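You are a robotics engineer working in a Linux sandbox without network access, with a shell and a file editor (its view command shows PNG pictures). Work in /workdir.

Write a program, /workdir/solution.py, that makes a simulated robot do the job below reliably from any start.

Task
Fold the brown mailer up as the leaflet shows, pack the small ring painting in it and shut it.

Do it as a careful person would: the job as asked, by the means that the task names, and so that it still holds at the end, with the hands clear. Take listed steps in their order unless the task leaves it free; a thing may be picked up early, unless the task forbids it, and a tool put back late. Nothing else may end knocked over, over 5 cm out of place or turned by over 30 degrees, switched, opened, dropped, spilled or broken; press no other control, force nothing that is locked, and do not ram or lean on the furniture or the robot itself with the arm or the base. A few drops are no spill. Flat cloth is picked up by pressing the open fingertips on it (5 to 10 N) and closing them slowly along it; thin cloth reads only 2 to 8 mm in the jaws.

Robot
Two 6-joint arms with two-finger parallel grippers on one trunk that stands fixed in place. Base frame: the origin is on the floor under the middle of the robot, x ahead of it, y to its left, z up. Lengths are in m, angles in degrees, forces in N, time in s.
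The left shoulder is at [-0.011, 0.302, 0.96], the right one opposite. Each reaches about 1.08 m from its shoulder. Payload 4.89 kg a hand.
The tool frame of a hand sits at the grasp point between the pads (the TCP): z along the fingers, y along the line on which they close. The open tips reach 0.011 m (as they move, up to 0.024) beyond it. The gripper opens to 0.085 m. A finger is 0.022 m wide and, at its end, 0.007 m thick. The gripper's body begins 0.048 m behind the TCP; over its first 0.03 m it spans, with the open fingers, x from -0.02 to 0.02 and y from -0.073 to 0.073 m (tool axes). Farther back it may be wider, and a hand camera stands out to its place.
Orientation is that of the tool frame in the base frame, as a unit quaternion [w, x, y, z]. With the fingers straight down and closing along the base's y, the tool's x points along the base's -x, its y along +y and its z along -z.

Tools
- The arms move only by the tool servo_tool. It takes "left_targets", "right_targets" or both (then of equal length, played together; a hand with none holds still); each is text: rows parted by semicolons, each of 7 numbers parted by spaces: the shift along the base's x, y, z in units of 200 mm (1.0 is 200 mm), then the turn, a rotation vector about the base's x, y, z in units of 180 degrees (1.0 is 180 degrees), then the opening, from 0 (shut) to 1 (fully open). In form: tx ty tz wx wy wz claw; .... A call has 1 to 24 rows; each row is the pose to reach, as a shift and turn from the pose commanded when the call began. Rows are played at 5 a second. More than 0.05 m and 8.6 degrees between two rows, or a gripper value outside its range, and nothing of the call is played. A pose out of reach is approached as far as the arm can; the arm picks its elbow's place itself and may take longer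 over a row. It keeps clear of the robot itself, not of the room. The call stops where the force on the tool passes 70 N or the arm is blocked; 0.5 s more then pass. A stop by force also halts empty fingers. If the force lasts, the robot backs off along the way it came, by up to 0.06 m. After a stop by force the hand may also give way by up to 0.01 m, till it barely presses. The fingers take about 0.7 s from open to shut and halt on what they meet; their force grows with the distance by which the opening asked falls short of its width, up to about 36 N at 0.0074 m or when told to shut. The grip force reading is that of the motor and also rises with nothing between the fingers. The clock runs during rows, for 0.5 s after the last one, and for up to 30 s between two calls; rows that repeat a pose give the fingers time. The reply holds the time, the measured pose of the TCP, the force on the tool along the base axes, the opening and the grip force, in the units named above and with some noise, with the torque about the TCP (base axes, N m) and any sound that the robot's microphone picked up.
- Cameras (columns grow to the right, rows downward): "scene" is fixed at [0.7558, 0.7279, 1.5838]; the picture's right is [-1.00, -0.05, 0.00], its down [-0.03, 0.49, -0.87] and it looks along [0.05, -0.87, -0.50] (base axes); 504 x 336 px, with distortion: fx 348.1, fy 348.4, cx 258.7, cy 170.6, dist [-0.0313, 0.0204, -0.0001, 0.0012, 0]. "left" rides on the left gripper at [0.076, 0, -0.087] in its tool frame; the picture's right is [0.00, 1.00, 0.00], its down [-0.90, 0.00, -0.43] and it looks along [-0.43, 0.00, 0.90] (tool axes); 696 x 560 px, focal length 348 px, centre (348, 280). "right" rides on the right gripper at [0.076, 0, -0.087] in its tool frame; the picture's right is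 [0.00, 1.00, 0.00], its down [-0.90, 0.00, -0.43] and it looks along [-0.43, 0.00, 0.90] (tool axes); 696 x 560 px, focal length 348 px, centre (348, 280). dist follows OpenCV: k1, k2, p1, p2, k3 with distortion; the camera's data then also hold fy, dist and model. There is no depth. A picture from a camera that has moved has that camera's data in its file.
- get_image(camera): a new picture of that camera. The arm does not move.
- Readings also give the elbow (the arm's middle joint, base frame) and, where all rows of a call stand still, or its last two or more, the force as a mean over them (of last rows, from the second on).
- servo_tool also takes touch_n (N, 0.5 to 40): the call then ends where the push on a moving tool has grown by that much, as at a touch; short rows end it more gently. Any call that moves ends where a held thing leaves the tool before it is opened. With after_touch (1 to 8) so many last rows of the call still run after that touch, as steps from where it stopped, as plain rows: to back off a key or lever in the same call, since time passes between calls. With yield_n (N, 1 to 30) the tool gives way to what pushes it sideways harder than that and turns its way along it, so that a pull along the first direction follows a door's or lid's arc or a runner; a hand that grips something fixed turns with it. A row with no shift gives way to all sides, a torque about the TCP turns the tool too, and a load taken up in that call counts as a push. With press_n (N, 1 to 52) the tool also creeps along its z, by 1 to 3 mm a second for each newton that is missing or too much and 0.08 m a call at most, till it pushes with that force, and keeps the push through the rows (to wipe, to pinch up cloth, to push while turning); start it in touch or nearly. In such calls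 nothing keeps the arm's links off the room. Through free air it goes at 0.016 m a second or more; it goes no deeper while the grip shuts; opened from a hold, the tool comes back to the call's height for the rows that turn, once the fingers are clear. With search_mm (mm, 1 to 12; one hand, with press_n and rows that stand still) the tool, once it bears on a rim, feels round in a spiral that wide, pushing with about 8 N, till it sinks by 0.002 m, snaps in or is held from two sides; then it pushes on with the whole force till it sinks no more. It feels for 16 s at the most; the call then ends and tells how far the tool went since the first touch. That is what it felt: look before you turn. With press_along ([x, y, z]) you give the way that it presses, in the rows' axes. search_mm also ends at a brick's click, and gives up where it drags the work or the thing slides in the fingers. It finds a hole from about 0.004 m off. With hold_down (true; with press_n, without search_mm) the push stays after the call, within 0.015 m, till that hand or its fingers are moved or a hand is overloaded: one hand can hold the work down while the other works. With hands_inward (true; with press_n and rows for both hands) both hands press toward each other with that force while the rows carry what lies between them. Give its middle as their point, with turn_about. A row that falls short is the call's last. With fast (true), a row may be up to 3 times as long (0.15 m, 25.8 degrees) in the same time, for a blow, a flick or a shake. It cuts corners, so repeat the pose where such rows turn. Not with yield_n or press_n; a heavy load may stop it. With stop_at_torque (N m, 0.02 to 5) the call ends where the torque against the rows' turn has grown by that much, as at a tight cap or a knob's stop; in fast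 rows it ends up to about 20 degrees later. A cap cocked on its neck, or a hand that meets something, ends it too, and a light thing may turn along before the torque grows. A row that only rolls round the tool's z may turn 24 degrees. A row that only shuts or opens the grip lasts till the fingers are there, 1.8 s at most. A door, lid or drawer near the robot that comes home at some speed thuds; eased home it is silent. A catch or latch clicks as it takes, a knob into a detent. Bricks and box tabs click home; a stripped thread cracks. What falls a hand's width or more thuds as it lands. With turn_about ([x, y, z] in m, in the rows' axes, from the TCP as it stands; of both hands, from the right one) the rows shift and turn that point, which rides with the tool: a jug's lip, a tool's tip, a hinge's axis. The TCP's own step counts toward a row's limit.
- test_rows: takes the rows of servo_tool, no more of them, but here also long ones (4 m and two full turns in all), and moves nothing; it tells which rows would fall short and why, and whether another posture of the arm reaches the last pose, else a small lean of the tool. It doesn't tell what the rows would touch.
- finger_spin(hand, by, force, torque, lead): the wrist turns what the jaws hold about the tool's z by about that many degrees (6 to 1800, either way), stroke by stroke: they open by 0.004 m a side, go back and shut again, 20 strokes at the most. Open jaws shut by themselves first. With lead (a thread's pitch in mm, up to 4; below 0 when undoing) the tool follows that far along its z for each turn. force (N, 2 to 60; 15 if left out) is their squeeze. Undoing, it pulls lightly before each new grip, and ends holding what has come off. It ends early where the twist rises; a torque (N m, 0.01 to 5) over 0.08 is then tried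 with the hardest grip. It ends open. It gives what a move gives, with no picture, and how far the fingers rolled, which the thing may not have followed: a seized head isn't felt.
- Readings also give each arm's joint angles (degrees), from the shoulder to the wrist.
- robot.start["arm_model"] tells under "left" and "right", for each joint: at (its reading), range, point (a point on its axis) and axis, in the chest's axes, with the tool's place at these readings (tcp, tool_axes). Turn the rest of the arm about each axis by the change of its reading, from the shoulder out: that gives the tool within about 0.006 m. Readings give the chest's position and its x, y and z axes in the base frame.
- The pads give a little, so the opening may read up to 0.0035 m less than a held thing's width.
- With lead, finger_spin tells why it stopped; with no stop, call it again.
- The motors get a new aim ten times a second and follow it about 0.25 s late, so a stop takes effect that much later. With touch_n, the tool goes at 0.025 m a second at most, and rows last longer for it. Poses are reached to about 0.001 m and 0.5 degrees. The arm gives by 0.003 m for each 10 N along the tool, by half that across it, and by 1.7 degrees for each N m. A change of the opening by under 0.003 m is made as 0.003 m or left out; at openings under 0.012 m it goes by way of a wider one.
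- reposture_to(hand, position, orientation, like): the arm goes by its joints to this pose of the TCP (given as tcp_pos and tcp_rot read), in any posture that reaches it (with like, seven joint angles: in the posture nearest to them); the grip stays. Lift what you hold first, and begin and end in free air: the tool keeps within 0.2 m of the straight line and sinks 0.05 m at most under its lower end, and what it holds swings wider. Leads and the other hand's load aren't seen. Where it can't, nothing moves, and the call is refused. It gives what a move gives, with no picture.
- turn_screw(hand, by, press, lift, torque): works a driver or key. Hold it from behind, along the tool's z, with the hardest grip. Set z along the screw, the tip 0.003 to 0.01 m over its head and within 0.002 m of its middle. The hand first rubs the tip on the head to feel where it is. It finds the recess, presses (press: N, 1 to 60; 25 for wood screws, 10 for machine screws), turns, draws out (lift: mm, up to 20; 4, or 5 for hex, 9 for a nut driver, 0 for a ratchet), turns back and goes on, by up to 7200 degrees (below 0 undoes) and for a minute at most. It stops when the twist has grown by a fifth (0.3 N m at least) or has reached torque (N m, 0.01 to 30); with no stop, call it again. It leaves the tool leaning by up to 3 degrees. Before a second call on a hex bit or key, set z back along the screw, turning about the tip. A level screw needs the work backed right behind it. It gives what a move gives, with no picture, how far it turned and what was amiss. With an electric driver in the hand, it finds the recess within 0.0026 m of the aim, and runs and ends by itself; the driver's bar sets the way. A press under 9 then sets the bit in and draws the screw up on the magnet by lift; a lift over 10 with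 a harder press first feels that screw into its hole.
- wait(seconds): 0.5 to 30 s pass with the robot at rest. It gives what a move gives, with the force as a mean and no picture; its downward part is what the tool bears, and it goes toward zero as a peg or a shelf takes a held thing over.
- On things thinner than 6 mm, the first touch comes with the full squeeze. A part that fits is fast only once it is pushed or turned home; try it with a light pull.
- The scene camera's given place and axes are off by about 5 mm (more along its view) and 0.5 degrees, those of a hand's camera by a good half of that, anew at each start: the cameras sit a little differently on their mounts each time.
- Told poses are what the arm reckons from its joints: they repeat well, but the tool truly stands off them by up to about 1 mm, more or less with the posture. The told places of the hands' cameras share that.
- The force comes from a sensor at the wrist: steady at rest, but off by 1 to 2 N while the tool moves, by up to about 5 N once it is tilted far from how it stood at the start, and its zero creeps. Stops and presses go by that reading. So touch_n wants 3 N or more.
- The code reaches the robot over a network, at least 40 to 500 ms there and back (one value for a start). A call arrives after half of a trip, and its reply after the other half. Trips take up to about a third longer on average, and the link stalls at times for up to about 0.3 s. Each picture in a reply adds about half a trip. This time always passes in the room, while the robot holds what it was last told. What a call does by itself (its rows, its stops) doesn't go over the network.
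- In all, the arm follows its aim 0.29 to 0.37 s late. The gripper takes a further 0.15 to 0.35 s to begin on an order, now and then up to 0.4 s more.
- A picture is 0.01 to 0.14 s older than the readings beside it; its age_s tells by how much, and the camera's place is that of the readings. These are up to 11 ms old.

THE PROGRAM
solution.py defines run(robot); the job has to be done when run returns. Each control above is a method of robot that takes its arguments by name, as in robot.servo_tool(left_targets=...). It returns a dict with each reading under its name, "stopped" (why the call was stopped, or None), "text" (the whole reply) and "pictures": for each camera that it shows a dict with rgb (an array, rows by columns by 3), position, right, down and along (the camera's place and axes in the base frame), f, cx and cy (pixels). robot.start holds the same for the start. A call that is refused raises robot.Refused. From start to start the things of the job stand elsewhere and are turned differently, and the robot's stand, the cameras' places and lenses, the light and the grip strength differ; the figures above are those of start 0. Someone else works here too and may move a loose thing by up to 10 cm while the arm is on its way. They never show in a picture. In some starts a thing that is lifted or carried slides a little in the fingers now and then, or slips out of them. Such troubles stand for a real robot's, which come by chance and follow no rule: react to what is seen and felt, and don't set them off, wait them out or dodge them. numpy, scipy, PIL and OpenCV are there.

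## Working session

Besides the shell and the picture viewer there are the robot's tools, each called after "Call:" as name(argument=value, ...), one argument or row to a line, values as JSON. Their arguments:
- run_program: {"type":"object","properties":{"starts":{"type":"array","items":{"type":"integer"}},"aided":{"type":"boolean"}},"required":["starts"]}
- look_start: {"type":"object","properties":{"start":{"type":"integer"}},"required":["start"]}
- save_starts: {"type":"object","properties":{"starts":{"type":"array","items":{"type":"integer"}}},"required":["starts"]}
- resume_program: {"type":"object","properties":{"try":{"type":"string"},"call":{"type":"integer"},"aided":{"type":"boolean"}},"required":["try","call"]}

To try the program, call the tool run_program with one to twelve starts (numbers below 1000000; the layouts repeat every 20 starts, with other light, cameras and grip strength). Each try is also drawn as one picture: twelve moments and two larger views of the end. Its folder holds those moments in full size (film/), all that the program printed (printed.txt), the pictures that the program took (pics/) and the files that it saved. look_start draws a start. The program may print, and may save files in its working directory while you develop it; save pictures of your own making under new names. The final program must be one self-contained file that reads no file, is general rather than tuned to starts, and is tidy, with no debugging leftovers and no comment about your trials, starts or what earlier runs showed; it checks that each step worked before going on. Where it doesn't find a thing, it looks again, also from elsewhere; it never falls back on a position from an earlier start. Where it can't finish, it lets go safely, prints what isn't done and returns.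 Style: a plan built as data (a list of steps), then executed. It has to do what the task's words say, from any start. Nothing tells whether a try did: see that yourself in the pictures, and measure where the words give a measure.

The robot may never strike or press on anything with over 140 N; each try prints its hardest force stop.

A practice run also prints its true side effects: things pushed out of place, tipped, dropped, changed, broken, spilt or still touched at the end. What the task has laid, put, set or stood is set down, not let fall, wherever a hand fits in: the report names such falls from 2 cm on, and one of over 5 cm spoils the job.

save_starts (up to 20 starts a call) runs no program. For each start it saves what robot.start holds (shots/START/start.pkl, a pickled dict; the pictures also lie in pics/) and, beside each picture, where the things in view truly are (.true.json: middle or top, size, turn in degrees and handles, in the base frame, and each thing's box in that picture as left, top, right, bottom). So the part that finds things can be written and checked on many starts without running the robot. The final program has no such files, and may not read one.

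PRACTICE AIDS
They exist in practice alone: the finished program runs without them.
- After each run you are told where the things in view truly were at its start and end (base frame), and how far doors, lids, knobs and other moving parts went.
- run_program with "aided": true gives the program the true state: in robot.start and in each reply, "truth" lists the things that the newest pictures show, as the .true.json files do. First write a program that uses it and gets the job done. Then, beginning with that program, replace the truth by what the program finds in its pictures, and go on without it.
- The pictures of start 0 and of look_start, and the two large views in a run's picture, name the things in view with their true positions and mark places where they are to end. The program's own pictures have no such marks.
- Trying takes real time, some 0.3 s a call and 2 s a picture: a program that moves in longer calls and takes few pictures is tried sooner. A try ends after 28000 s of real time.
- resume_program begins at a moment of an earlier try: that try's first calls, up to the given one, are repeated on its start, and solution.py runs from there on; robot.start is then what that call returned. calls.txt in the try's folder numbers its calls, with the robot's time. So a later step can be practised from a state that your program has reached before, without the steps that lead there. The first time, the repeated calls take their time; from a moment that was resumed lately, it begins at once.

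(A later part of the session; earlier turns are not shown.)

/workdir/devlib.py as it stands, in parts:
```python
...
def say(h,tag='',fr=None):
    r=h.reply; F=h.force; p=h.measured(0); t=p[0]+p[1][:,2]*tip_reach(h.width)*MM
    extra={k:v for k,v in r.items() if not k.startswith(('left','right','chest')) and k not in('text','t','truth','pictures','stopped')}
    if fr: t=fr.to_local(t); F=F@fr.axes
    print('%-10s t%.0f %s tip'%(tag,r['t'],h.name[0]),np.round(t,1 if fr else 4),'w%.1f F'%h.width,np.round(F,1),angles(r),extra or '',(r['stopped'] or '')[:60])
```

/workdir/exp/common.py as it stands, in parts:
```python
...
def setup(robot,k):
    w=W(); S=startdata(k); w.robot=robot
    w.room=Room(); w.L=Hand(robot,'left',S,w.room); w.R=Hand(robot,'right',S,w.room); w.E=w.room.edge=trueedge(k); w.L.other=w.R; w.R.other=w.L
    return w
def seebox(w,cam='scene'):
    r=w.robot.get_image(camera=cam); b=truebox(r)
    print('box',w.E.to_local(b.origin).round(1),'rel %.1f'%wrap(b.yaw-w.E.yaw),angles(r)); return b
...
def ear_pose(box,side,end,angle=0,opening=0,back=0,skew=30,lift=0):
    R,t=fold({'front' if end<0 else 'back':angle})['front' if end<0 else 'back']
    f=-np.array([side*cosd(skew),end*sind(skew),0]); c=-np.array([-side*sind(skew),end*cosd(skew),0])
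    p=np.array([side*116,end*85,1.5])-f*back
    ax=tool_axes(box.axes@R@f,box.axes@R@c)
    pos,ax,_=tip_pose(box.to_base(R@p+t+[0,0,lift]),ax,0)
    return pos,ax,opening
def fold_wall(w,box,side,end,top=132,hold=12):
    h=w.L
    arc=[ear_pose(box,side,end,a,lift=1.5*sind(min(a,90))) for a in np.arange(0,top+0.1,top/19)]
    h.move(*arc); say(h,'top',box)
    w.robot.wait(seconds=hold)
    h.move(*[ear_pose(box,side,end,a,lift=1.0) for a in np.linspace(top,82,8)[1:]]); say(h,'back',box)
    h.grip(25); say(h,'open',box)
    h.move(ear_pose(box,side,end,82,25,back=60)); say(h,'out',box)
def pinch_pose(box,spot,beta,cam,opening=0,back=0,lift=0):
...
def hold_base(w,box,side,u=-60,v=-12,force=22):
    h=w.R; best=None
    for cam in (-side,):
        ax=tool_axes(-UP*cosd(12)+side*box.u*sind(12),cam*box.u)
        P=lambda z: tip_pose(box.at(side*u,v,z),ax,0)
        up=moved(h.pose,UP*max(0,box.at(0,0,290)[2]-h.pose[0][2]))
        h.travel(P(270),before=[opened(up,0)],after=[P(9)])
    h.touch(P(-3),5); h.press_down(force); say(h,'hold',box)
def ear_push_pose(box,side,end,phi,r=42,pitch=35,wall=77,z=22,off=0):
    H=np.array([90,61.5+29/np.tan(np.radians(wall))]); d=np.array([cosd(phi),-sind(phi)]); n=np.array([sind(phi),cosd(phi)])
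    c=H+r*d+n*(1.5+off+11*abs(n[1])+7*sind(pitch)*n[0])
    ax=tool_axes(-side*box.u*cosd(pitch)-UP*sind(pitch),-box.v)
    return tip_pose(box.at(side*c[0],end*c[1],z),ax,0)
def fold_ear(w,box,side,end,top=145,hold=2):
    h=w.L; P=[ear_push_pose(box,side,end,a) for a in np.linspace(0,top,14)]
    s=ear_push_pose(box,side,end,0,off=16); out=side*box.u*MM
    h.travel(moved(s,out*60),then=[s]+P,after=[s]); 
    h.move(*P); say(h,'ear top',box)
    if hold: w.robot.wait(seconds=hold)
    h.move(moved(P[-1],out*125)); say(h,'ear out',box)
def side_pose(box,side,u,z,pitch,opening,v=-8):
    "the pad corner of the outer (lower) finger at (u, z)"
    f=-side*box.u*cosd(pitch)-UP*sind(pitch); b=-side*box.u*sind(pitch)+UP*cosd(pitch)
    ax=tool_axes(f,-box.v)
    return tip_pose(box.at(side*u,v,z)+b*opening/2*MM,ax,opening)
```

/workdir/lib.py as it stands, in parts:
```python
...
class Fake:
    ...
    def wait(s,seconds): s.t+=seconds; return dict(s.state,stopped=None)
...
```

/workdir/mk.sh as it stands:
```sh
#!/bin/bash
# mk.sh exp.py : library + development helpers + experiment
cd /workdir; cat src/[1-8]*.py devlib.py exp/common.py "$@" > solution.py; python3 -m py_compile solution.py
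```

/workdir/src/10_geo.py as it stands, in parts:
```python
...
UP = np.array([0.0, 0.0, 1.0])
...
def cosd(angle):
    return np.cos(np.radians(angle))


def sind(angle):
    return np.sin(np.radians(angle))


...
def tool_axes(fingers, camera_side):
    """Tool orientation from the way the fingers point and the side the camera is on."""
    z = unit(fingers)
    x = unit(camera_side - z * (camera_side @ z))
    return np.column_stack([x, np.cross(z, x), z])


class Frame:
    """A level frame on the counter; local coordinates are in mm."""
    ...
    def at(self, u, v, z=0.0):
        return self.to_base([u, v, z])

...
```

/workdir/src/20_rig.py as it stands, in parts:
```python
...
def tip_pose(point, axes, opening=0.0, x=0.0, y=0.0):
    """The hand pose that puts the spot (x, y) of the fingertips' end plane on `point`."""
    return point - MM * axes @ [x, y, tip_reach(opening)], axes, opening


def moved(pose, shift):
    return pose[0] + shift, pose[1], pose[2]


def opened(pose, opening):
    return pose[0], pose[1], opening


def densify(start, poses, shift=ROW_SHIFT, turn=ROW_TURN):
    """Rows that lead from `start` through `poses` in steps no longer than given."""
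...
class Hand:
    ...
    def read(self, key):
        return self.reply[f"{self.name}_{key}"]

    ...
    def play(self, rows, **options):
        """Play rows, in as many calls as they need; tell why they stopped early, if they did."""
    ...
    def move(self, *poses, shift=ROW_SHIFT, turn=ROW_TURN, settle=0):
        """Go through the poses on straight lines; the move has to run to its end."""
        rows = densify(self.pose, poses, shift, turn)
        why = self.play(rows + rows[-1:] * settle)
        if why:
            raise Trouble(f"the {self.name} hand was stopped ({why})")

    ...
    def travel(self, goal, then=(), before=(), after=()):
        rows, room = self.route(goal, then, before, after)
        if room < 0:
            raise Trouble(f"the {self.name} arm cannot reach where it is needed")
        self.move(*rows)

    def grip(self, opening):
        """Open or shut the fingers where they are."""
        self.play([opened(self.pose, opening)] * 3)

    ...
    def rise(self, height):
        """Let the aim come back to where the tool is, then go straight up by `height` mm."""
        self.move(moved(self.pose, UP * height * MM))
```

View /workdir/v/a.png

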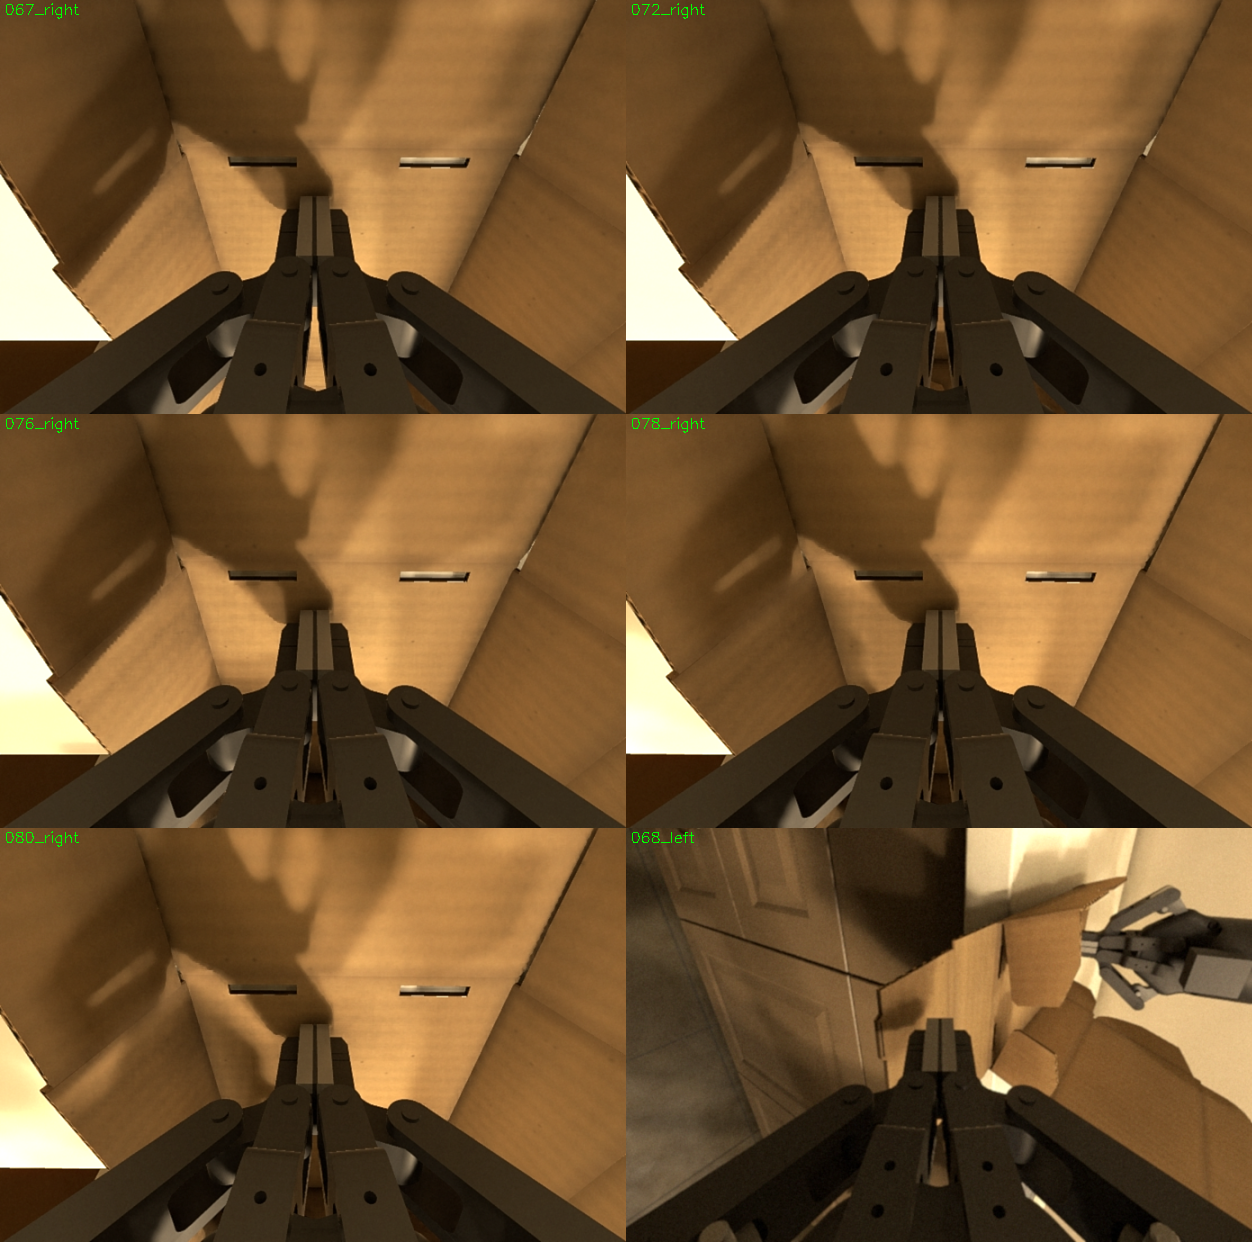

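View /workdir/runs/019_start2/film.png

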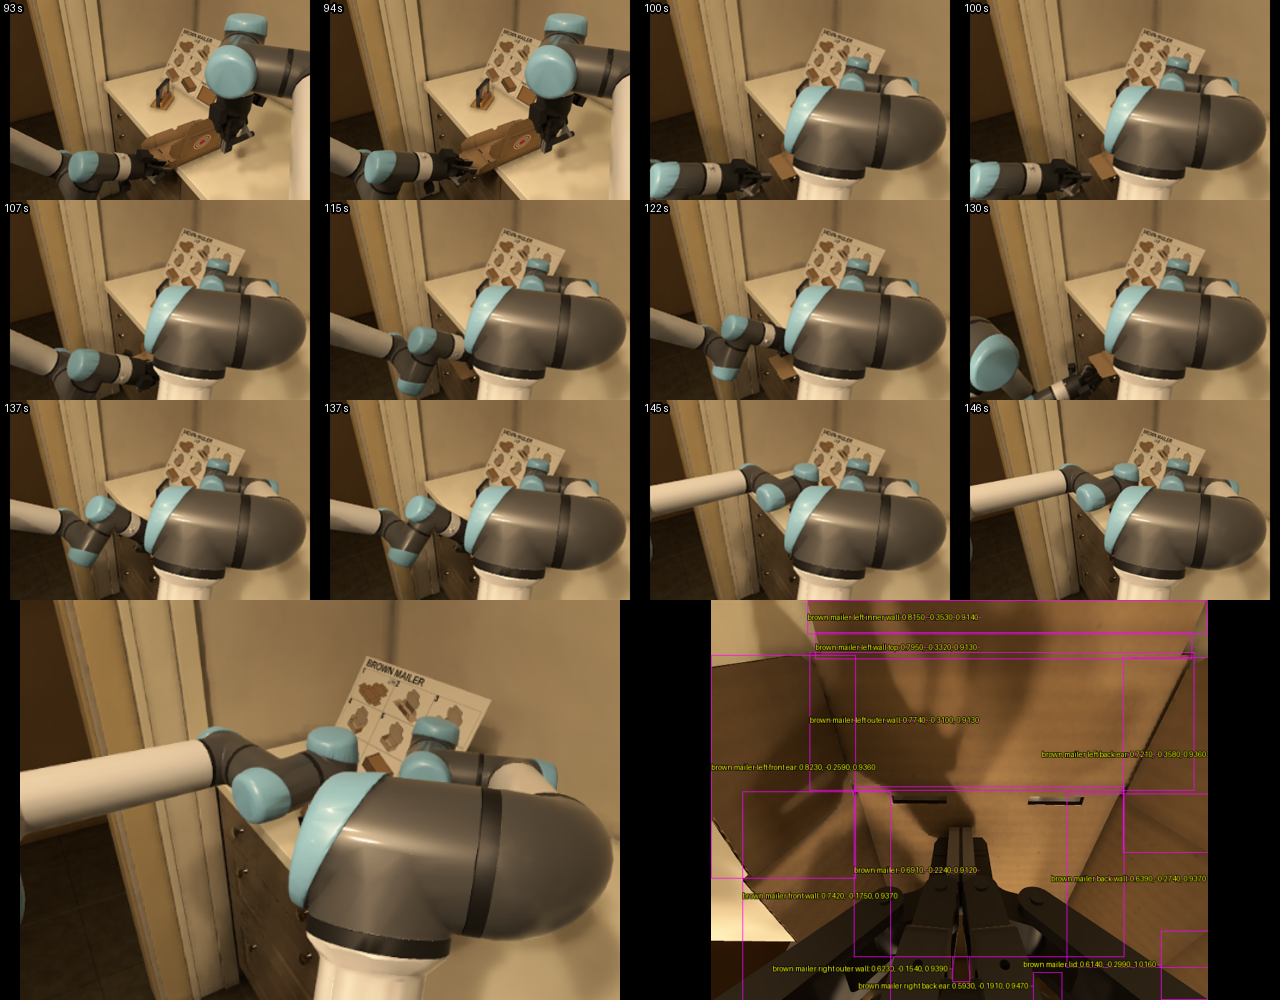

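```bash
cd /workdir && sed -n 16,24p runs/017_start2/calls.txt; cat > exp/e14.py <<'EOF'
def run(robot):
    w=setup(robot,2); E=w.E; L=w.L; side=1; end=-1
    L.pose=opened(L.pose,0)
    box=seebox(w)
    goal=Frame(E.at(0,86),E.yaw-90)
    L.move(ear_pose(goal,side,end,0,lift=0.7)); box=goal
    def over(top,hold,frm):
        L.move(*[ear_pose(box,side,end,a,lift=1.5*sind(min(a,90))) for a in np.linspace(frm,top,int((top-frm)/7)+2)[1:]]); say(L,'top %d'%top,box)
        for t in hold: robot.wait(seconds=t)
        L.move(*[ear_pose(box,side,end,a,lift=1.0) for a in np.linspace(top,88,10)[1:]])
        L.grip(30); say(L,'rest',box); L.grip(0)
    over(133,[5],0)
    over(133,[30],88)
    over(133,[1],88)
    over(142,[10],88)
    over(150,[10],88); seebox(w)
    over(157,[10],88); seebox(w)
    L.grip(30)
EOF
./mk.sh exp/e14.py
```

```text
16 33.0 s servo_tool
17 33.3 s get_image
18 36.0 s servo_tool
19 38.0 s servo_tool
20 40.8 s servo_tool
21 45.7 s servo_tool
22 58.4 s wait
23 60.7 s servo_tool
24 62.6 s servo_tool
```

Call:
resume_program(
  try="017_start2",
  call=20,
  aided=true,
)

```text
start 2: the program ran to its end; ended at 174 s after 35 calls; force stops 0; side effects: none; picture: runs/020_start2/film.png
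truly, at the start (base frame, m): brown mailer middle [0.745, -0.301, 0.913], turned -132.0 degrees; small ring painting middle [0.99, -0.064, 0.967], turned -8.0 degrees; brown mailer inside top [0.748, -0.304, 0.914], turned -132.0 degrees; brown mailer right front ear middle [0.602, -0.329, 0.913], turned to -0.0 degrees (shut 90.0, open 0.0); brown mailer right inner wall middle [0.625, -0.434, 0.913], turned to 0.0 degrees (shut 90.0, open 0.0); brown mailer right wall top middle [0.645, -0.412, 0.913], turned to -0.0 degrees (shut 90.0, open 0.0); brown mailer right outer wall middle [0.665, -0.39, 0.913], turned to -0.0 degrees (shut 90.0, open 0.0)
truly, at the end (base frame, m): brown mailer middle [0.698, -0.213, 0.913], turned 141.0 degrees; small ring painting middle [0.99, -0.064, 0.967], turned -8.0 degrees; brown mailer inside top [0.696, -0.216, 0.914], turned 141.0 degrees; brown mailer right front ear middle [0.648, -0.088, 0.938], turned to -7.8 degrees (shut 90.0, open 0.0); brown mailer right wall top middle [0.581, -0.119, 0.911], turned to -1.0 degrees (shut 90.0, open 0.0); brown mailer right outer wall middle [0.604, -0.138, 0.912], turned to -1.1 degrees (shut 90.0, open 0.0); brown mailer right inner wall middle [0.558, -0.101, 0.91], turned to -0.7 degrees (shut 90.0, open 0.0); brown mailer front wall middle [0.737, -0.164, 0.939], turned to 87.6 degrees (shut 90.0, open 0.0); brown mailer right back ear middle [0.553, -0.208, 0.913], turned to 0.2 degrees (shut 90.0, open 0.0); brown mailer back wall middle [0.643, -0.282, 0.913], turned to -0.0 degrees (shut 90.0, open 0.0); brown mailer right lid wing middle [0.509, -0.288, 0.913], turned to 0.3 degrees (shut 90.0, open 0.0); brown mailer tuck flap middle [0.538, -0.414, 0.913], turned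 to 0.1 degrees (shut 90.0, open 0.0); brown mailer left front ear middle [0.832, -0.233, 0.938], turned to -10.5 degrees (shut 90.0, open 0.0); brown mailer lid middle [0.589, -0.349, 0.913], turned to 0.1 degrees (shut 90.0, open 0.0); brown mailer left outer wall middle [0.792, -0.288, 0.913], turned to 0.4 degrees (shut 90.0, open 0.0); brown mailer left wall top middle [0.815, -0.306, 0.913], turned to 0.5 degrees (shut 90.0, open 0.0)
truly, parts that move: brown mailer right front ear turns from 90 (shut) to 0 (open) degrees: -0 at the start, -25.2 to 0.7 on the way, -7.8 at the end; brown mailer right inner wall turns from 90 (shut) to 0 (open) degrees: 0 at the start, -0.7 to 0 on the way, -0.7 at the end; brown mailer right wall top turns from 90 (shut) to 0 (open) degrees: -0 at the start, -1 to -0 on the way, -1 at the end; brown mailer right outer wall turns from 90 (shut) to 0 (open) degrees: -0 at the start, -3 to -0 on the way, -1.1 at the end; brown mailer right back ear turns from 90 (shut) to 0 (open) degrees: 0 at the start, 0 to 0.2 on the way, 0.2 at the end; brown mailer front wall turns from 90 (shut) to 0 (open) degrees: 0.1 at the start, -0.2 to 146.9 on the way, 87.6 at the end; brown mailer back wall turns from 90 (shut) to 0 (open) degrees: -0.1 at the start, -0.5 to 6.8 on the way, -0 at the end; brown mailer left front ear turns from 90 (shut) to 0 (open) degrees: 0.1 at the start, -25 to 0.1 on the way, -10.5 at the end
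box [ 0.3 98.2  0. ] rel -89.6  ([0.691, -0.223, 0.913], 135.0, 0)
top 133    t47 l tip [116.4 -45.6  20.6] w3.3 F [ 1.8  0.2 -0.3] front 132 ([0.683, -0.215, 0.913], 134.0, 1)  
rest       t58 l tip [116.3 -62.8  25.8] w30.0 F [ 1.7  1.5 -0.7] front 77 ([0.683, -0.215, 0.913], 134.0, 0)  
top 133    t62 l tip [116.2 -46.5  20.5] w3.3 F [ 1.3  0.4 -0.1] front 132 ([0.684, -0.214, 0.914], 135.0, 1)  
rest       t98 l tip [116.2 -63.3  26.3] w30.0 F [ 1.1  1.5 -0.8] front 78 ([0.684, -0.214, 0.913], 134.0, 0)  
top 133    t102 l tip [115.9 -45.5  20.2] w3.3 F [1.2 1.1 0.1] front 132 ([0.684, -0.214, 0.913], 135.0, 1)  
rest       t108 l tip [116.3 -62.9  26.1] w30.0 F [ 0.9  1.6 -0.6] front 78 ([0.684, -0.214, 0.913], 135.0, 0)  
top 142    t113 l tip [116.6 -43.4  19.3] w3.7 F [2.8 0.7 3.1] back 2, front 138, L front ear -3, R front ear -3, R outer -3 ([0.685, -0.214, 0.918], 136.0, 4)  
rest       t128 l tip [116.8 -62.7  25.8] w30.0 F [ 1.2  1.5 -0.7] front 82, R outer -2 ([0.685, -0.214, 0.913], 136.0, 0)  
top 150    t133 l tip [116.7 -41.2  16.8] w5.6 F [4.7 0.6 4.2] back 3, front 141, L front ear -7, R front ear -8, R outer -2 ([0.69, -0.214, 0.925], 139.0, 9)  
rest       t149 l tip [116.3 -62.8  26.4] w30.0 F [ 1.1  1.2 -0.9] front 85, R outer -2 ([0.689, -0.214, 0.913], 137.0, 0)  
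box [-4. 91.  0.] rel -87.6 front 88, R front ear -2, R outer -2 ([0.689, -0.214, 0.913], 137.0, 0)
top 157    t154 l tip [117.2 -39.9  15.3] w8.1 F [ 6.3 -0.9  6.2] back 4, front 141, L front ear -7, R front ear -8, R outer -2 ([0.691, -0.214, 0.931], 140.0, 12)  
rest       t170 l tip [116.1 -63.3  26.5] w30.0 F [ 1.1  1.6 -0.8] front 85, L front ear -10, R front ear -8 ([0.698, -0.214, 0.913], 141.0, 0)  
box [-11.5  96.4   0. ] rel -83.3 front 88, L front ear -10, R front ear -7 ([0.698, -0.213, 0.913], 141.0, 0)
```

```bash
cd /workdir && python3 - <<'EOF'
s=open('exp/common.py').read()
s=s.replace("def fold_wall(w,box,side,end,top=132,hold=12):","def fold_wall(w,box,side,end,top=145,hold=5):")
s=s.replace("np.linspace(top,82,8)[1:]","np.linspace(top,86,9)[1:]").replace("h.move(ear_pose(box,side,end,82,25,back=60))","h.move(ear_pose(box,side,end,86,25,back=60))")
s=s.replace("r=42,pitch=35,wall=77,z=22","r=42,pitch=42,wall=83,z=13").replace("61.5+29/np.tan","61.5+18/np.tan")
s+='''
def wall_push(w,box,side,end):
    h=w.L; ax=tool_axes(-side*box.u*cosd(12)-UP*sind(12),-box.v)
    P=lambda u,v: tip_pose(box.at(side*u,end*v,34),ax,0)
    h.travel(P(135,95),after=[P(72,95)]); h.move(P(72,73),shift=0.008); say(h,'wall in',box)
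    h.move(P(72,90),shift=0.006); h.move(P(150,95)); say(h,'wall out',box)
def roll_side(w,box,side):
    L=w.L; S=lambda *a,**k: side_pose(box,side,*a,**k)
    def arc(a,r=40,pitch=None):
        pitch=-8+8*min(a,60)/60; n=np.array([sind(a),-cosd(a)]); f=np.array([-cosd(pitch),-sind(pitch)]); b=np.array([-sind(pitch),cosd(pitch)])
        c=np.array([93.2,1.5])+r*np.array([cosd(a),sind(a)])+n*(1.5+7*abs(n@b))
        return S(c[0],c[1],pitch,0)
    P=[arc(a) for a in np.linspace(0,90,10)]
    roll=[S(95,38,0,o) for o in (15,30,45)]+[S(95,38,p,45) for p in np.linspace(0,90,13)[1:]]
    L.travel(S(225,25,0,0),then=P+roll,after=[S(225,-15,0,0),S(215,-30,-5,0),S(135,-25,-8,0)]); say(L,'under',box)
    L.move(*P); say(L,'outer',box)
    L.move(*roll[:9]); say(L,'half',box)
    L.move(*roll[9:12]); say(L,'3/4',box)
    L.move(*roll[12:]); say(L,'vertical',box); seebox(w,'left')
    L.move(S(95,16,90,45),shift=0.008); say(L,'down',box); seebox(w,'left')
    L.play([S(95,16,90,o) for o in (40,35,30,25)]); say(L,'closing',box); seebox(w,'left')
    L.play([S(95,16,90,o) for o in (21,17,13)]); say(L,'closing',box)
    L.play([S(95,16,90,o) for o in (9,9,9)]); say(L,'closed',box); seebox(w,'left')
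    L.grip(30); say(L,'opened',box); L.rise(70); seebox(w,'left')
'''
open('exp/common.py','w').write(s)
EOF
cat > exp/e15.py <<'EOF'
def run(robot):
    w=setup(robot,2); E=w.E; L=w.L; side=1
    L.pose=opened(L.pose,0)
    goal=Frame(E.at(0,91),E.yaw-90); seebox(w)
    L.move(ear_pose(goal,side,-1,0,lift=0.7))
    fold_wall(w,goal,side,-1)
    box=seebox(w)
    P=[ear_pose(box,side,1,a) for a in range(0,135,7)]
    L.travel(ear_pose(box,side,1,0,40,back=70),before=[moved(L.pose,-0.08*E.v)],then=P,after=[ear_pose(box,side,1,0,40)]); say(L,'at ear',box)
    L.grip(0); say(L,'pinched',box)
    fold_wall(w,box,side,1)
    box=seebox(w)
    L.move(opened(moved(L.pose,-0.08*E.v),0))
    hold_base(w,box,side)
    fold_ear(w,box,side,1)
    fold_ear(w,box,side,-1)
    box=seebox(w,'left')
    wall_push(w,box,side,-1); wall_push(w,box,side,1)
    roll_side(w,box,side)
EOF
./mk.sh exp/e15.py
```

```text
(no output)
```

Call:
resume_program(
  try="017_start2",
  call=20,
  aided=true,
)

```text
start 2: the program crashed; ended at 142 s after 44 calls; force stops 0; side effects: art box is still touched; art box right side is still touched; art box right inner is still touched; picture: runs/021_start2/film.png
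truly, at the start (base frame, m): brown mailer middle [0.745, -0.301, 0.913], turned -132.0 degrees; small ring painting middle [0.99, -0.064, 0.967], turned -8.0 degrees; brown mailer inside top [0.748, -0.304, 0.914], turned -132.0 degrees; brown mailer right front ear middle [0.602, -0.329, 0.913], turned to -0.0 degrees (shut 90.0, open 0.0); brown mailer right inner wall middle [0.625, -0.434, 0.913], turned to 0.0 degrees (shut 90.0, open 0.0); brown mailer right wall top middle [0.645, -0.412, 0.913], turned to -0.0 degrees (shut 90.0, open 0.0); brown mailer right outer wall middle [0.665, -0.39, 0.913], turned to -0.0 degrees (shut 90.0, open 0.0)
truly, at the end (base frame, m): brown mailer middle [0.692, -0.219, 0.912], turned 135.0 degrees; brown mailer inside top [0.689, -0.222, 0.914], turned 135.0 degrees; brown mailer right inner wall middle [0.642, -0.169, 0.951], turned to 91.8 degrees (shut 90.0, open 0.0); brown mailer right wall top middle [0.627, -0.155, 0.968], turned to 45.2 degrees (shut 90.0, open 0.0); brown mailer right outer wall middle [0.626, -0.153, 0.939], turned to 89.3 degrees (shut 90.0, open 0.0); brown mailer right front ear middle [0.657, -0.128, 0.943], turned to 91.1 degrees (shut 90.0, open 0.0); brown mailer right back ear middle [0.601, -0.185, 0.943], turned to 91.1 degrees (shut 90.0, open 0.0); brown mailer left outer wall middle [0.777, -0.304, 0.913], turned to 0.9 degrees (shut 90.0, open 0.0); brown mailer left front ear middle [0.822, -0.254, 0.937], turned to -1.0 degrees (shut 90.0, open 0.0); brown mailer front wall middle [0.739, -0.172, 0.938], turned to 78.7 degrees (shut 90.0, open 0.0); brown mailer left wall top middle [0.799, -0.325, 0.913], turned to 0.2 degrees (shut 90.0, open 0.0); brown mailer left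 back ear middle [0.728, -0.35, 0.937], turned to -1.0 degrees (shut 90.0, open 0.0); brown mailer back wall middle [0.645, -0.267, 0.939], turned to 78.0 degrees (shut 90.0, open 0.0); brown mailer left inner wall middle [0.819, -0.346, 0.914], turned to 0.1 degrees (shut 90.0, open 0.0); brown mailer left lid wing middle [0.704, -0.351, 1.025], turned to 0.0 degrees (shut 90.0, open 0.0); brown mailer lid middle [0.632, -0.28, 1.023], turned to 0.0 degrees (shut 90.0, open 0.0)
truly, parts that move: brown mailer right front ear turns from 90 (shut) to 0 (open) degrees: -0 at the start, -5.1 to 142.4 on the way, 91.1 at the end; brown mailer right inner wall turns from 90 (shut) to 0 (open) degrees: 0 at the start, -0.9 to 91.8 on the way, 91.8 at the end; brown mailer right wall top turns from 90 (shut) to 0 (open) degrees: -0 at the start, -1.2 to 63.6 on the way, 45.2 at the end; brown mailer right outer wall turns from 90 (shut) to 0 (open) degrees: -0 at the start, -3.6 to 93.8 on the way, 89.3 at the end; brown mailer front wall turns from 90 (shut) to 0 (open) degrees: 0 at the start, 0 to 139.5 on the way, 78.7 at the end; brown mailer right back ear turns from 90 (shut) to 0 (open) degrees: 0.2 at the start, -6.6 to 142.4 on the way, 91.1 at the end; brown mailer back wall turns from 90 (shut) to 0 (open) degrees: -0 at the start, -0 to 140 on the way, 78 at the end; brown mailer tuck flap turns from 90 (shut) to 0 (open) degrees: 0 at the start, 0 to 0 on the way, 0 at the end
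7, R back ear 81, R front ear 80, R outer -2 ([0.692, -0.219, 0.912], 135.0, 0)
wall in    t119 l tip [ 72.  -74.2  34.2] w0.0 F [ 2.1 -0.2  0.2] back 76, front 90, R back ear 81, R front ear 80, R outer -2 ([0.692, -0.219, 0.912], 135.0, 0)  
wall out   t122 l tip [149.5 -95.   34. ] w0.0 F [ 1.4  1.8 -0.7] back 76, front 82, R back ear 81, R front ear 80, R outer -2 ([0.692, -0.219, 0.912], 135.0, 0)  
wall in    t126 l tip [72.  72.5 34.3] w0.0 F [ 2.1  3.5 -0.5] back 92, front 82, R back ear 81, R front ear 80, R outer -2 ([0.692, -0.219, 0.912], 135.0, 0)  
wall out   t128 l tip [149.8  94.5  34.1] w0.0 F [ 1.1  1.6 -0.8] back 80, front 82, R back ear 81, R outer -2 ([0.692, -0.219, 0.912], 135.0, 0)  
under      t131 l tip [135.6  -8.6 -25.5] w0.0 F [ 2.1  2.  -0.3] back 80, front 81, R back ear 81, R front ear 80, R outer 3 ([0.692, -0.219, 0.912], 135.0, 0)  
outer      t134 l tip [95.7 -8.9 42. ] w0.0 F [ 3.8  1.  -1.3] back 78, front 79, R back ear 89, R front ear 89, R outer 88 ([0.692, -0.219, 0.912], 135.0, 0)  
half       t136 l tip [80.  -9.1 55.5] w45.5 F [3.8 1.5 1.4] back 78, front 79, R back ear 109, R front ear 110, R inner 12, R outer 94, R top 45 ([0.692, -0.219, 0.912], 135.0, 0)  
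3/4        t138 l tip [74.3 -9.1 50.6] w46.6 F [ 1.6 -0.2  5.5] back 78, front 79, R back ear 108, R front ear 109, R inner 20, R outer 94, R top 64 ([0.692, -0.219, 0.912], 135.0, 0)  
vertical   t140 l tip [72.9 -9.1 43.4] w48.5 F [-0.2  0.1  6.9] back 77, front 79, R back ear 98, R front ear 93, R inner 65, R outer 90, R top 45 ([0.692, -0.219, 0.912], 135.0, 0)  
box [-2.8 96.8  0. ] rel -89.4 back 77, front 79, R back ear 98, R front ear 93, R inner 66, R outer 90, R top 45 ([0.692, -0.219, 0.912], 135.0, 0)
Traceback (most recent call last):
  File "solution.py", line 515, in run
    roll_side(w,box,side)
    ~~~~~~~~~^^^^^^^^^^^^
  File "solution.py", line 492, in roll_side
    L.move(S(95,16,90,45),shift=0.008); say(L,'down',box); seebox(w,'left')
    ~~~~~~^^^^^^^^^^^^^^^^^^^^^^^^^^^^
  File "solution.py", line 253, in move
    raise Trouble(f"the {self.name} hand was stopped ({why})")
<run_path>.Trouble: the left hand was stopped (stopped in row 3 (left hand): the held thing left the tool; the commanded pose is now the measured one)
```

```bash
cd /workdir && tail -2 runs/021_start2/calls.txt; head -22 runs/021_start2/printed.txt | cut -c1-200; cat > exp/e16.py <<'EOF'
def run(robot):
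    w=setup(robot,2); E=w.E; L=w.L; side=1
    L.pose=opened(L.pose,45)
    box=seebox(w,'left'); S=lambda *a,**k: side_pose(box,side,*a,**k)
    L.play(densify(L.pose,[S(95,16,90,45)],0.008)); say(L,'down',box); seebox(w,'left')
    L.play([S(95,16,90,o) for o in (40,35,30,25)]); say(L,'closing',box); seebox(w,'left')
    L.play([S(95,16,90,o) for o in (21,17,13)]); say(L,'closing',box); print(L.reply['text'])
    L.play([S(95,16,90,o) for o in (9,9,9)]); say(L,'closed',box); seebox(w,'left'); print(L.reply['text'])
    L.grip(30); say(L,'opened',box); L.rise(70); seebox(w,'left')
EOF
./mk.sh exp/e16.py
```

```text
63 140.1 s get_image
64 142.2 s servo_tool
box [ 0.3 98.2  0. ] rel -89.6  ([0.691, -0.223, 0.913], 135.0, 0)
top        t47 l tip [117.1 -42.   18.8] w4.8 F [ 4.4 -0.1  3.4] back 2, front 139, L front ear -3, R front ear -4, R outer -4 ([0.689, -0.219, 0.919], 136.0, 5)  
back       t55 l tip [116.  -63.6  25.4] w3.0 F [ 1.5  1.6 -0.9] front 86, R outer -2 ([0.691, -0.218, 0.914], 136.0, 1)  
open       t57 l tip [116.3 -63.6  25.9] w24.8 F [ 1.7  1.3 -0.9] front 81, R outer -2 ([0.691, -0.218, 0.913], 136.0, 0)  
out        t59 l tip [167.9 -65.7  54.7] w24.8 F [ 1.1  0.9 -0.9] front 81, R outer -2 ([0.691, -0.218, 0.913], 136.0, 0)  
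box [-2.6 94.7  0. ] rel -88.5 front 81, R outer -2 ([0.691, -0.218, 0.913], 136.0, 0)
at ear     t64 l tip [117.4  85.2   1.9] w40.0 F [ 1.1  0.8 -0.1] front 81, R outer -2 ([0.691, -0.218, 0.913], 136.0, 0)  
pinched    t66 l tip [115.7  84.3   2.1] w3.0 F [1.4 0.8 0.7] front 81, R outer -2 ([0.691, -0.218, 0.913], 136.0, 0)  
top        t71 l tip [116.9  41.2  18.5] w4.4 F [3.5 2.3 4.1] back 139, front 81, L back ear -4, L outer -2, R back ear -5, R outer -3 ([0.691, -0.221, 0.92], 133.0, 5)  
back       t79 l tip [115.9  62.6  25.8] w3.0 F [ 1.1  0.9 -1.4] back 85, front 81, R outer -2 ([0.691, -0.22, 0.914], 135.0, 1)  
open       t81 l tip [116.   62.6  26. ] w24.8 F [ 1.2  1.  -0.9] back 80, front 81, R outer -2 ([0.691, -0.219, 0.912], 135.0, 0)  
out        t82 l tip [167.7  64.8  54.4] w24.8 F [ 1.   1.1 -0.9] back 80, front 81, R outer -2 ([0.691, -0.219, 0.912], 135.0, 0)  
box [-2.2 96.2  0. ] rel -89.3 back 80, front 81, R outer -2 ([0.691, -0.219, 0.912], 135.0, 0)
hold       t92 r tip [-60.5 -12.3   4.3] w0.0 F [ 1.4  3.  16.4] back 80, front 81, R outer -2 ([0.691, -0.219, 0.912], 135.0, 0)  
ear top    t100 l tip [63.1 28.9 13.3] w0.0 F [ 1.6  0.5 -0.4] back 76, front 81, R back ear 142, R outer -2 ([0.691, -0.219, 0.912], 135.0, 0)  
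ear out    t105 l tip [187.7  28.5  12.7] w0.0 F [ 1.2  1.2 -1. ] back 76, front 81, R back ear 81, R outer -2 ([0.692, -0.219, 0.912], 135.0, 0)  
ear top    t110 l tip [ 63.1 -29.1  13. ] w0.0 F [ 1.6  2.2 -0.4] back 76, front 77, R back ear 81, R front ear 142, R outer -2 ([0.692, -0.219, 0.912], 135.0, 0)  
ear out    t115 l tip [187.8 -29.1  12.9] w0.0 F [ 0.7  1.3 -1.2] back 76, front 77, R back ear 81, R front ear 80, R outer -2 ([0.692, -0.219, 0.912], 135.0, 0)  
box [-2.3 96.4  0. ] rel -89.3 back 76, front 77, R back ear 81, R front ear 80, R outer -2 ([0.692, -0.219, 0.912], 135.0, 0)
wall in    t119 l tip [ 72.  -74.2  34.2] w0.0 F [ 2.1 -0.2  0.2] back 76, front 90, R back ear 81, R front ear 80, R outer -2 ([0.692, -0.219, 0.912], 135.0, 0)  
wall out   t122 l tip [149.5 -95.   34. ] w0.0 F [ 1.4  1.8 -0.7] back 76, front 82, R back ear 81, R front ear 80, R outer -2 ([0.692, -0.219, 0.912], 135.0, 0)  
wall in    t126 l tip [72.  72.5 34.3] w0.0 F [ 2.1  3.5 -0.5] back 92, front 82, R back ear 81, R front ear 80, R outer -2 ([0.692, -0.219, 0.912], 135.0, 0)  
```

Call:
resume_program(
  try="021_start2",
  call=64,
  aided=true,
)

```text
start 2: the program ran to its end; ended at 156 s after 11 calls; force stops 0; side effects: art box is still touched; picture: runs/022_start2/film.png
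truly, at the start (base frame, m): brown mailer middle [0.745, -0.301, 0.913], turned -132.0 degrees; small ring painting middle [0.99, -0.064, 0.967], turned -8.0 degrees; brown mailer inside top [0.748, -0.304, 0.914], turned -132.0 degrees; brown mailer right front ear middle [0.602, -0.329, 0.913], turned to -0.0 degrees (shut 90.0, open 0.0); brown mailer right inner wall middle [0.625, -0.434, 0.913], turned to 0.0 degrees (shut 90.0, open 0.0); brown mailer right wall top middle [0.645, -0.412, 0.913], turned to -0.0 degrees (shut 90.0, open 0.0); brown mailer right outer wall middle [0.665, -0.39, 0.913], turned to -0.0 degrees (shut 90.0, open 0.0)
truly, at the end (base frame, m): brown mailer middle [0.692, -0.219, 0.912], turned 135.0 degrees; brown mailer inside top [0.689, -0.222, 0.914], turned 135.0 degrees; brown mailer right inner wall middle [0.618, -0.146, 0.973], turned to 67.6 degrees (shut 90.0, open 0.0); brown mailer left outer wall middle [0.777, -0.304, 0.913], turned to 0.8 degrees (shut 90.0, open 0.0); brown mailer right wall top middle [0.602, -0.13, 0.958], turned to 31.7 degrees (shut 90.0, open 0.0); brown mailer left front ear middle [0.821, -0.255, 0.937], turned to -1.0 degrees (shut 90.0, open 0.0); brown mailer right front ear middle [0.652, -0.125, 0.941], turned to 80.3 degrees (shut 90.0, open 0.0); brown mailer front wall middle [0.738, -0.173, 0.938], turned to 81.4 degrees (shut 90.0, open 0.0); brown mailer right outer wall middle [0.614, -0.142, 0.933], turned to 51.6 degrees (shut 90.0, open 0.0); brown mailer left wall top middle [0.798, -0.325, 0.913], turned to 0.2 degrees (shut 90.0, open 0.0); brown mailer right lid wing middle [0.563, -0.206, 1.026], turned to 0.3 degrees (shut 90.0, open 0.0); brown mailer right back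 ear middle [0.597, -0.181, 0.942], turned to 81.0 degrees (shut 90.0, open 0.0); brown mailer left back ear middle [0.728, -0.349, 0.937], turned to -1.0 degrees (shut 90.0, open 0.0); brown mailer back wall middle [0.645, -0.266, 0.939], turned to 79.8 degrees (shut 90.0, open 0.0); brown mailer left inner wall middle [0.819, -0.346, 0.914], turned to 0.1 degrees (shut 90.0, open 0.0); brown mailer lid middle [0.635, -0.277, 1.024], turned to 0.0 degrees (shut 90.0, open 0.0)
truly, parts that move: brown mailer right front ear turns from 90 (shut) to 0 (open) degrees: -0 at the start, -5.1 to 142.4 on the way, 80.3 at the end; brown mailer right inner wall turns from 90 (shut) to 0 (open) degrees: 0 at the start, -0.9 to 119.6 on the way, 67.6 at the end; brown mailer right wall top turns from 90 (shut) to 0 (open) degrees: -0 at the start, -1.2 to 63.6 on the way, 31.7 at the end; brown mailer right outer wall turns from 90 (shut) to 0 (open) degrees: -0 at the start, -3.6 to 93.8 on the way, 51.6 at the end; brown mailer front wall turns from 90 (shut) to 0 (open) degrees: 0 at the start, 0 to 139.5 on the way, 81.4 at the end; brown mailer right back ear turns from 90 (shut) to 0 (open) degrees: 0.2 at the start, -6.6 to 142.4 on the way, 81 at the end; brown mailer back wall turns from 90 (shut) to 0 (open) degrees: -0 at the start, -0 to 140 on the way, 79.8 at the end; brown mailer tuck flap turns from 90 (shut) to 0 (open) degrees: 0 at the start, 0 to 0 on the way, 0 at the end
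ack ear 89, R front ear 89, R inner 112, R outer 89, R top 55 ([0.692, -0.219, 0.912], 135.0, 0)  
t: 149.7
left_tcp_pos: [0.6389, -0.1547, 0.963]
left_tcp_rot: [0.011, 0.923, 0.385, 0.005]
left_ft_force: [9.3, -9.0, 20.8]
left_wrist_torque: [-0.02, -0.16, -0.02]
left_gripper_width: 0.03
left_grip_force: 17.3
left_joint angles: [35.2, 46.9, 0.0, 50.2, 98.4, 89.8, -99.5]
left_elbow: [0.3089, 0.2349, 1.2501]
right_tcp_pos: [0.7467, -0.257, 0.9389]
right_tcp_rot: [-0.043, 0.919, -0.381, -0.092]
right_ft_force: [-1.2, 0.2, 21.8]
right_still pressing with: 22
right_wrist_torque: [0.11, -0.04, 0.0]
right_gripper_width: 0.0
right_grip_force: 14.2
right_joint angles: [-0.6, 35.4, 0.0, 71.9, 99.2, 81.5, -136.2]
right_elbow: [0.306, -0.415, 1.3059]
left joints allow a turn about the tool's z of: [70.0, -270.0]
chest position: [-0.0005, -0.0, 0.96]
chest axes: [[1.0, 0.0, 0.0008], [0.0, 1.0, -0.0001], [-0.0008, 0.0001, 1.0]]
closed     t151 l tip [89.9 -8.  18.8] w10.4 F [-1.2 -0.   8.7] back 82, front 82, R back ear 90, R front ear 90, R inner 120, R outer 90, R top 58 ([0.692, -0.219, 0.912], 135.0, 0)  
box [-2.6 96.7  0. ] rel -89.4 back 82, front 82, R back ear 90, R front ear 90, R inner 120, R outer 90, R top 58 ([0.692, -0.219, 0.912], 135.0, 0)
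t: 151.2
left_tcp_pos: [0.6342, -0.1503, 0.9543]
left_tcp_rot: [-0.001, 0.923, 0.385, 0.0]
left_ft_force: [0.0, -0.1, 6.7]
left_mean force: [0.88, -0.84, 8.67]
left_wrist_torque: [0.09, 0.0, 0.01]
left_gripper_width: 0.0104
left_grip_force: 4.5
left_joint angles: [35.3, 47.1, 0.0, 50.7, 97.6, 90.1, -99.4]
left_elbow: [0.31, 0.234, 1.2491]
right_tcp_pos: [0.7467, -0.257, 0.9389]
right_tcp_rot: [-0.042, 0.919, -0.381, -0.093]
right_ft_force: [-1.4, -0.1, 21.9]
right_mean force: [-1.38, -0.25, 21.92]
right_still pressing with: 22
right_wrist_torque: [0.11, -0.04, 0.01]
right_gripper_width: 0.0
right_grip_force: 14.2
right_joint angles: [-0.6, 35.4, 0.0, 71.9, 99.2, 81.5, -136.2]
right_elbow: [0.306, -0.415, 1.3059]
left joints allow a turn about the tool's z of: [70.0, -270.0]
chest position: [-0.0005, 0.0001, 0.96]
chest axes: [[1.0, 0.0, 0.0007], [0.0, 1.0, -0.0003], [-0.0007, 0.0003, 1.0]]
opened     t154 l tip [89.9 -8.5 19.3] w30.0 F [-1.3  0.5  1.3] back 82, front 82, R back ear 89, R front ear 89, R inner 109, R outer 89, R top 53 ([0.692, -0.219, 0.912], 135.0, 0)  
box [-2.6 96.7  0. ] rel -89.4 back 80, front 81, R back ear 81, R front ear 80, R inner 68, R outer 52, R top 32 ([0.692, -0.219, 0.912], 135.0, 0)
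```

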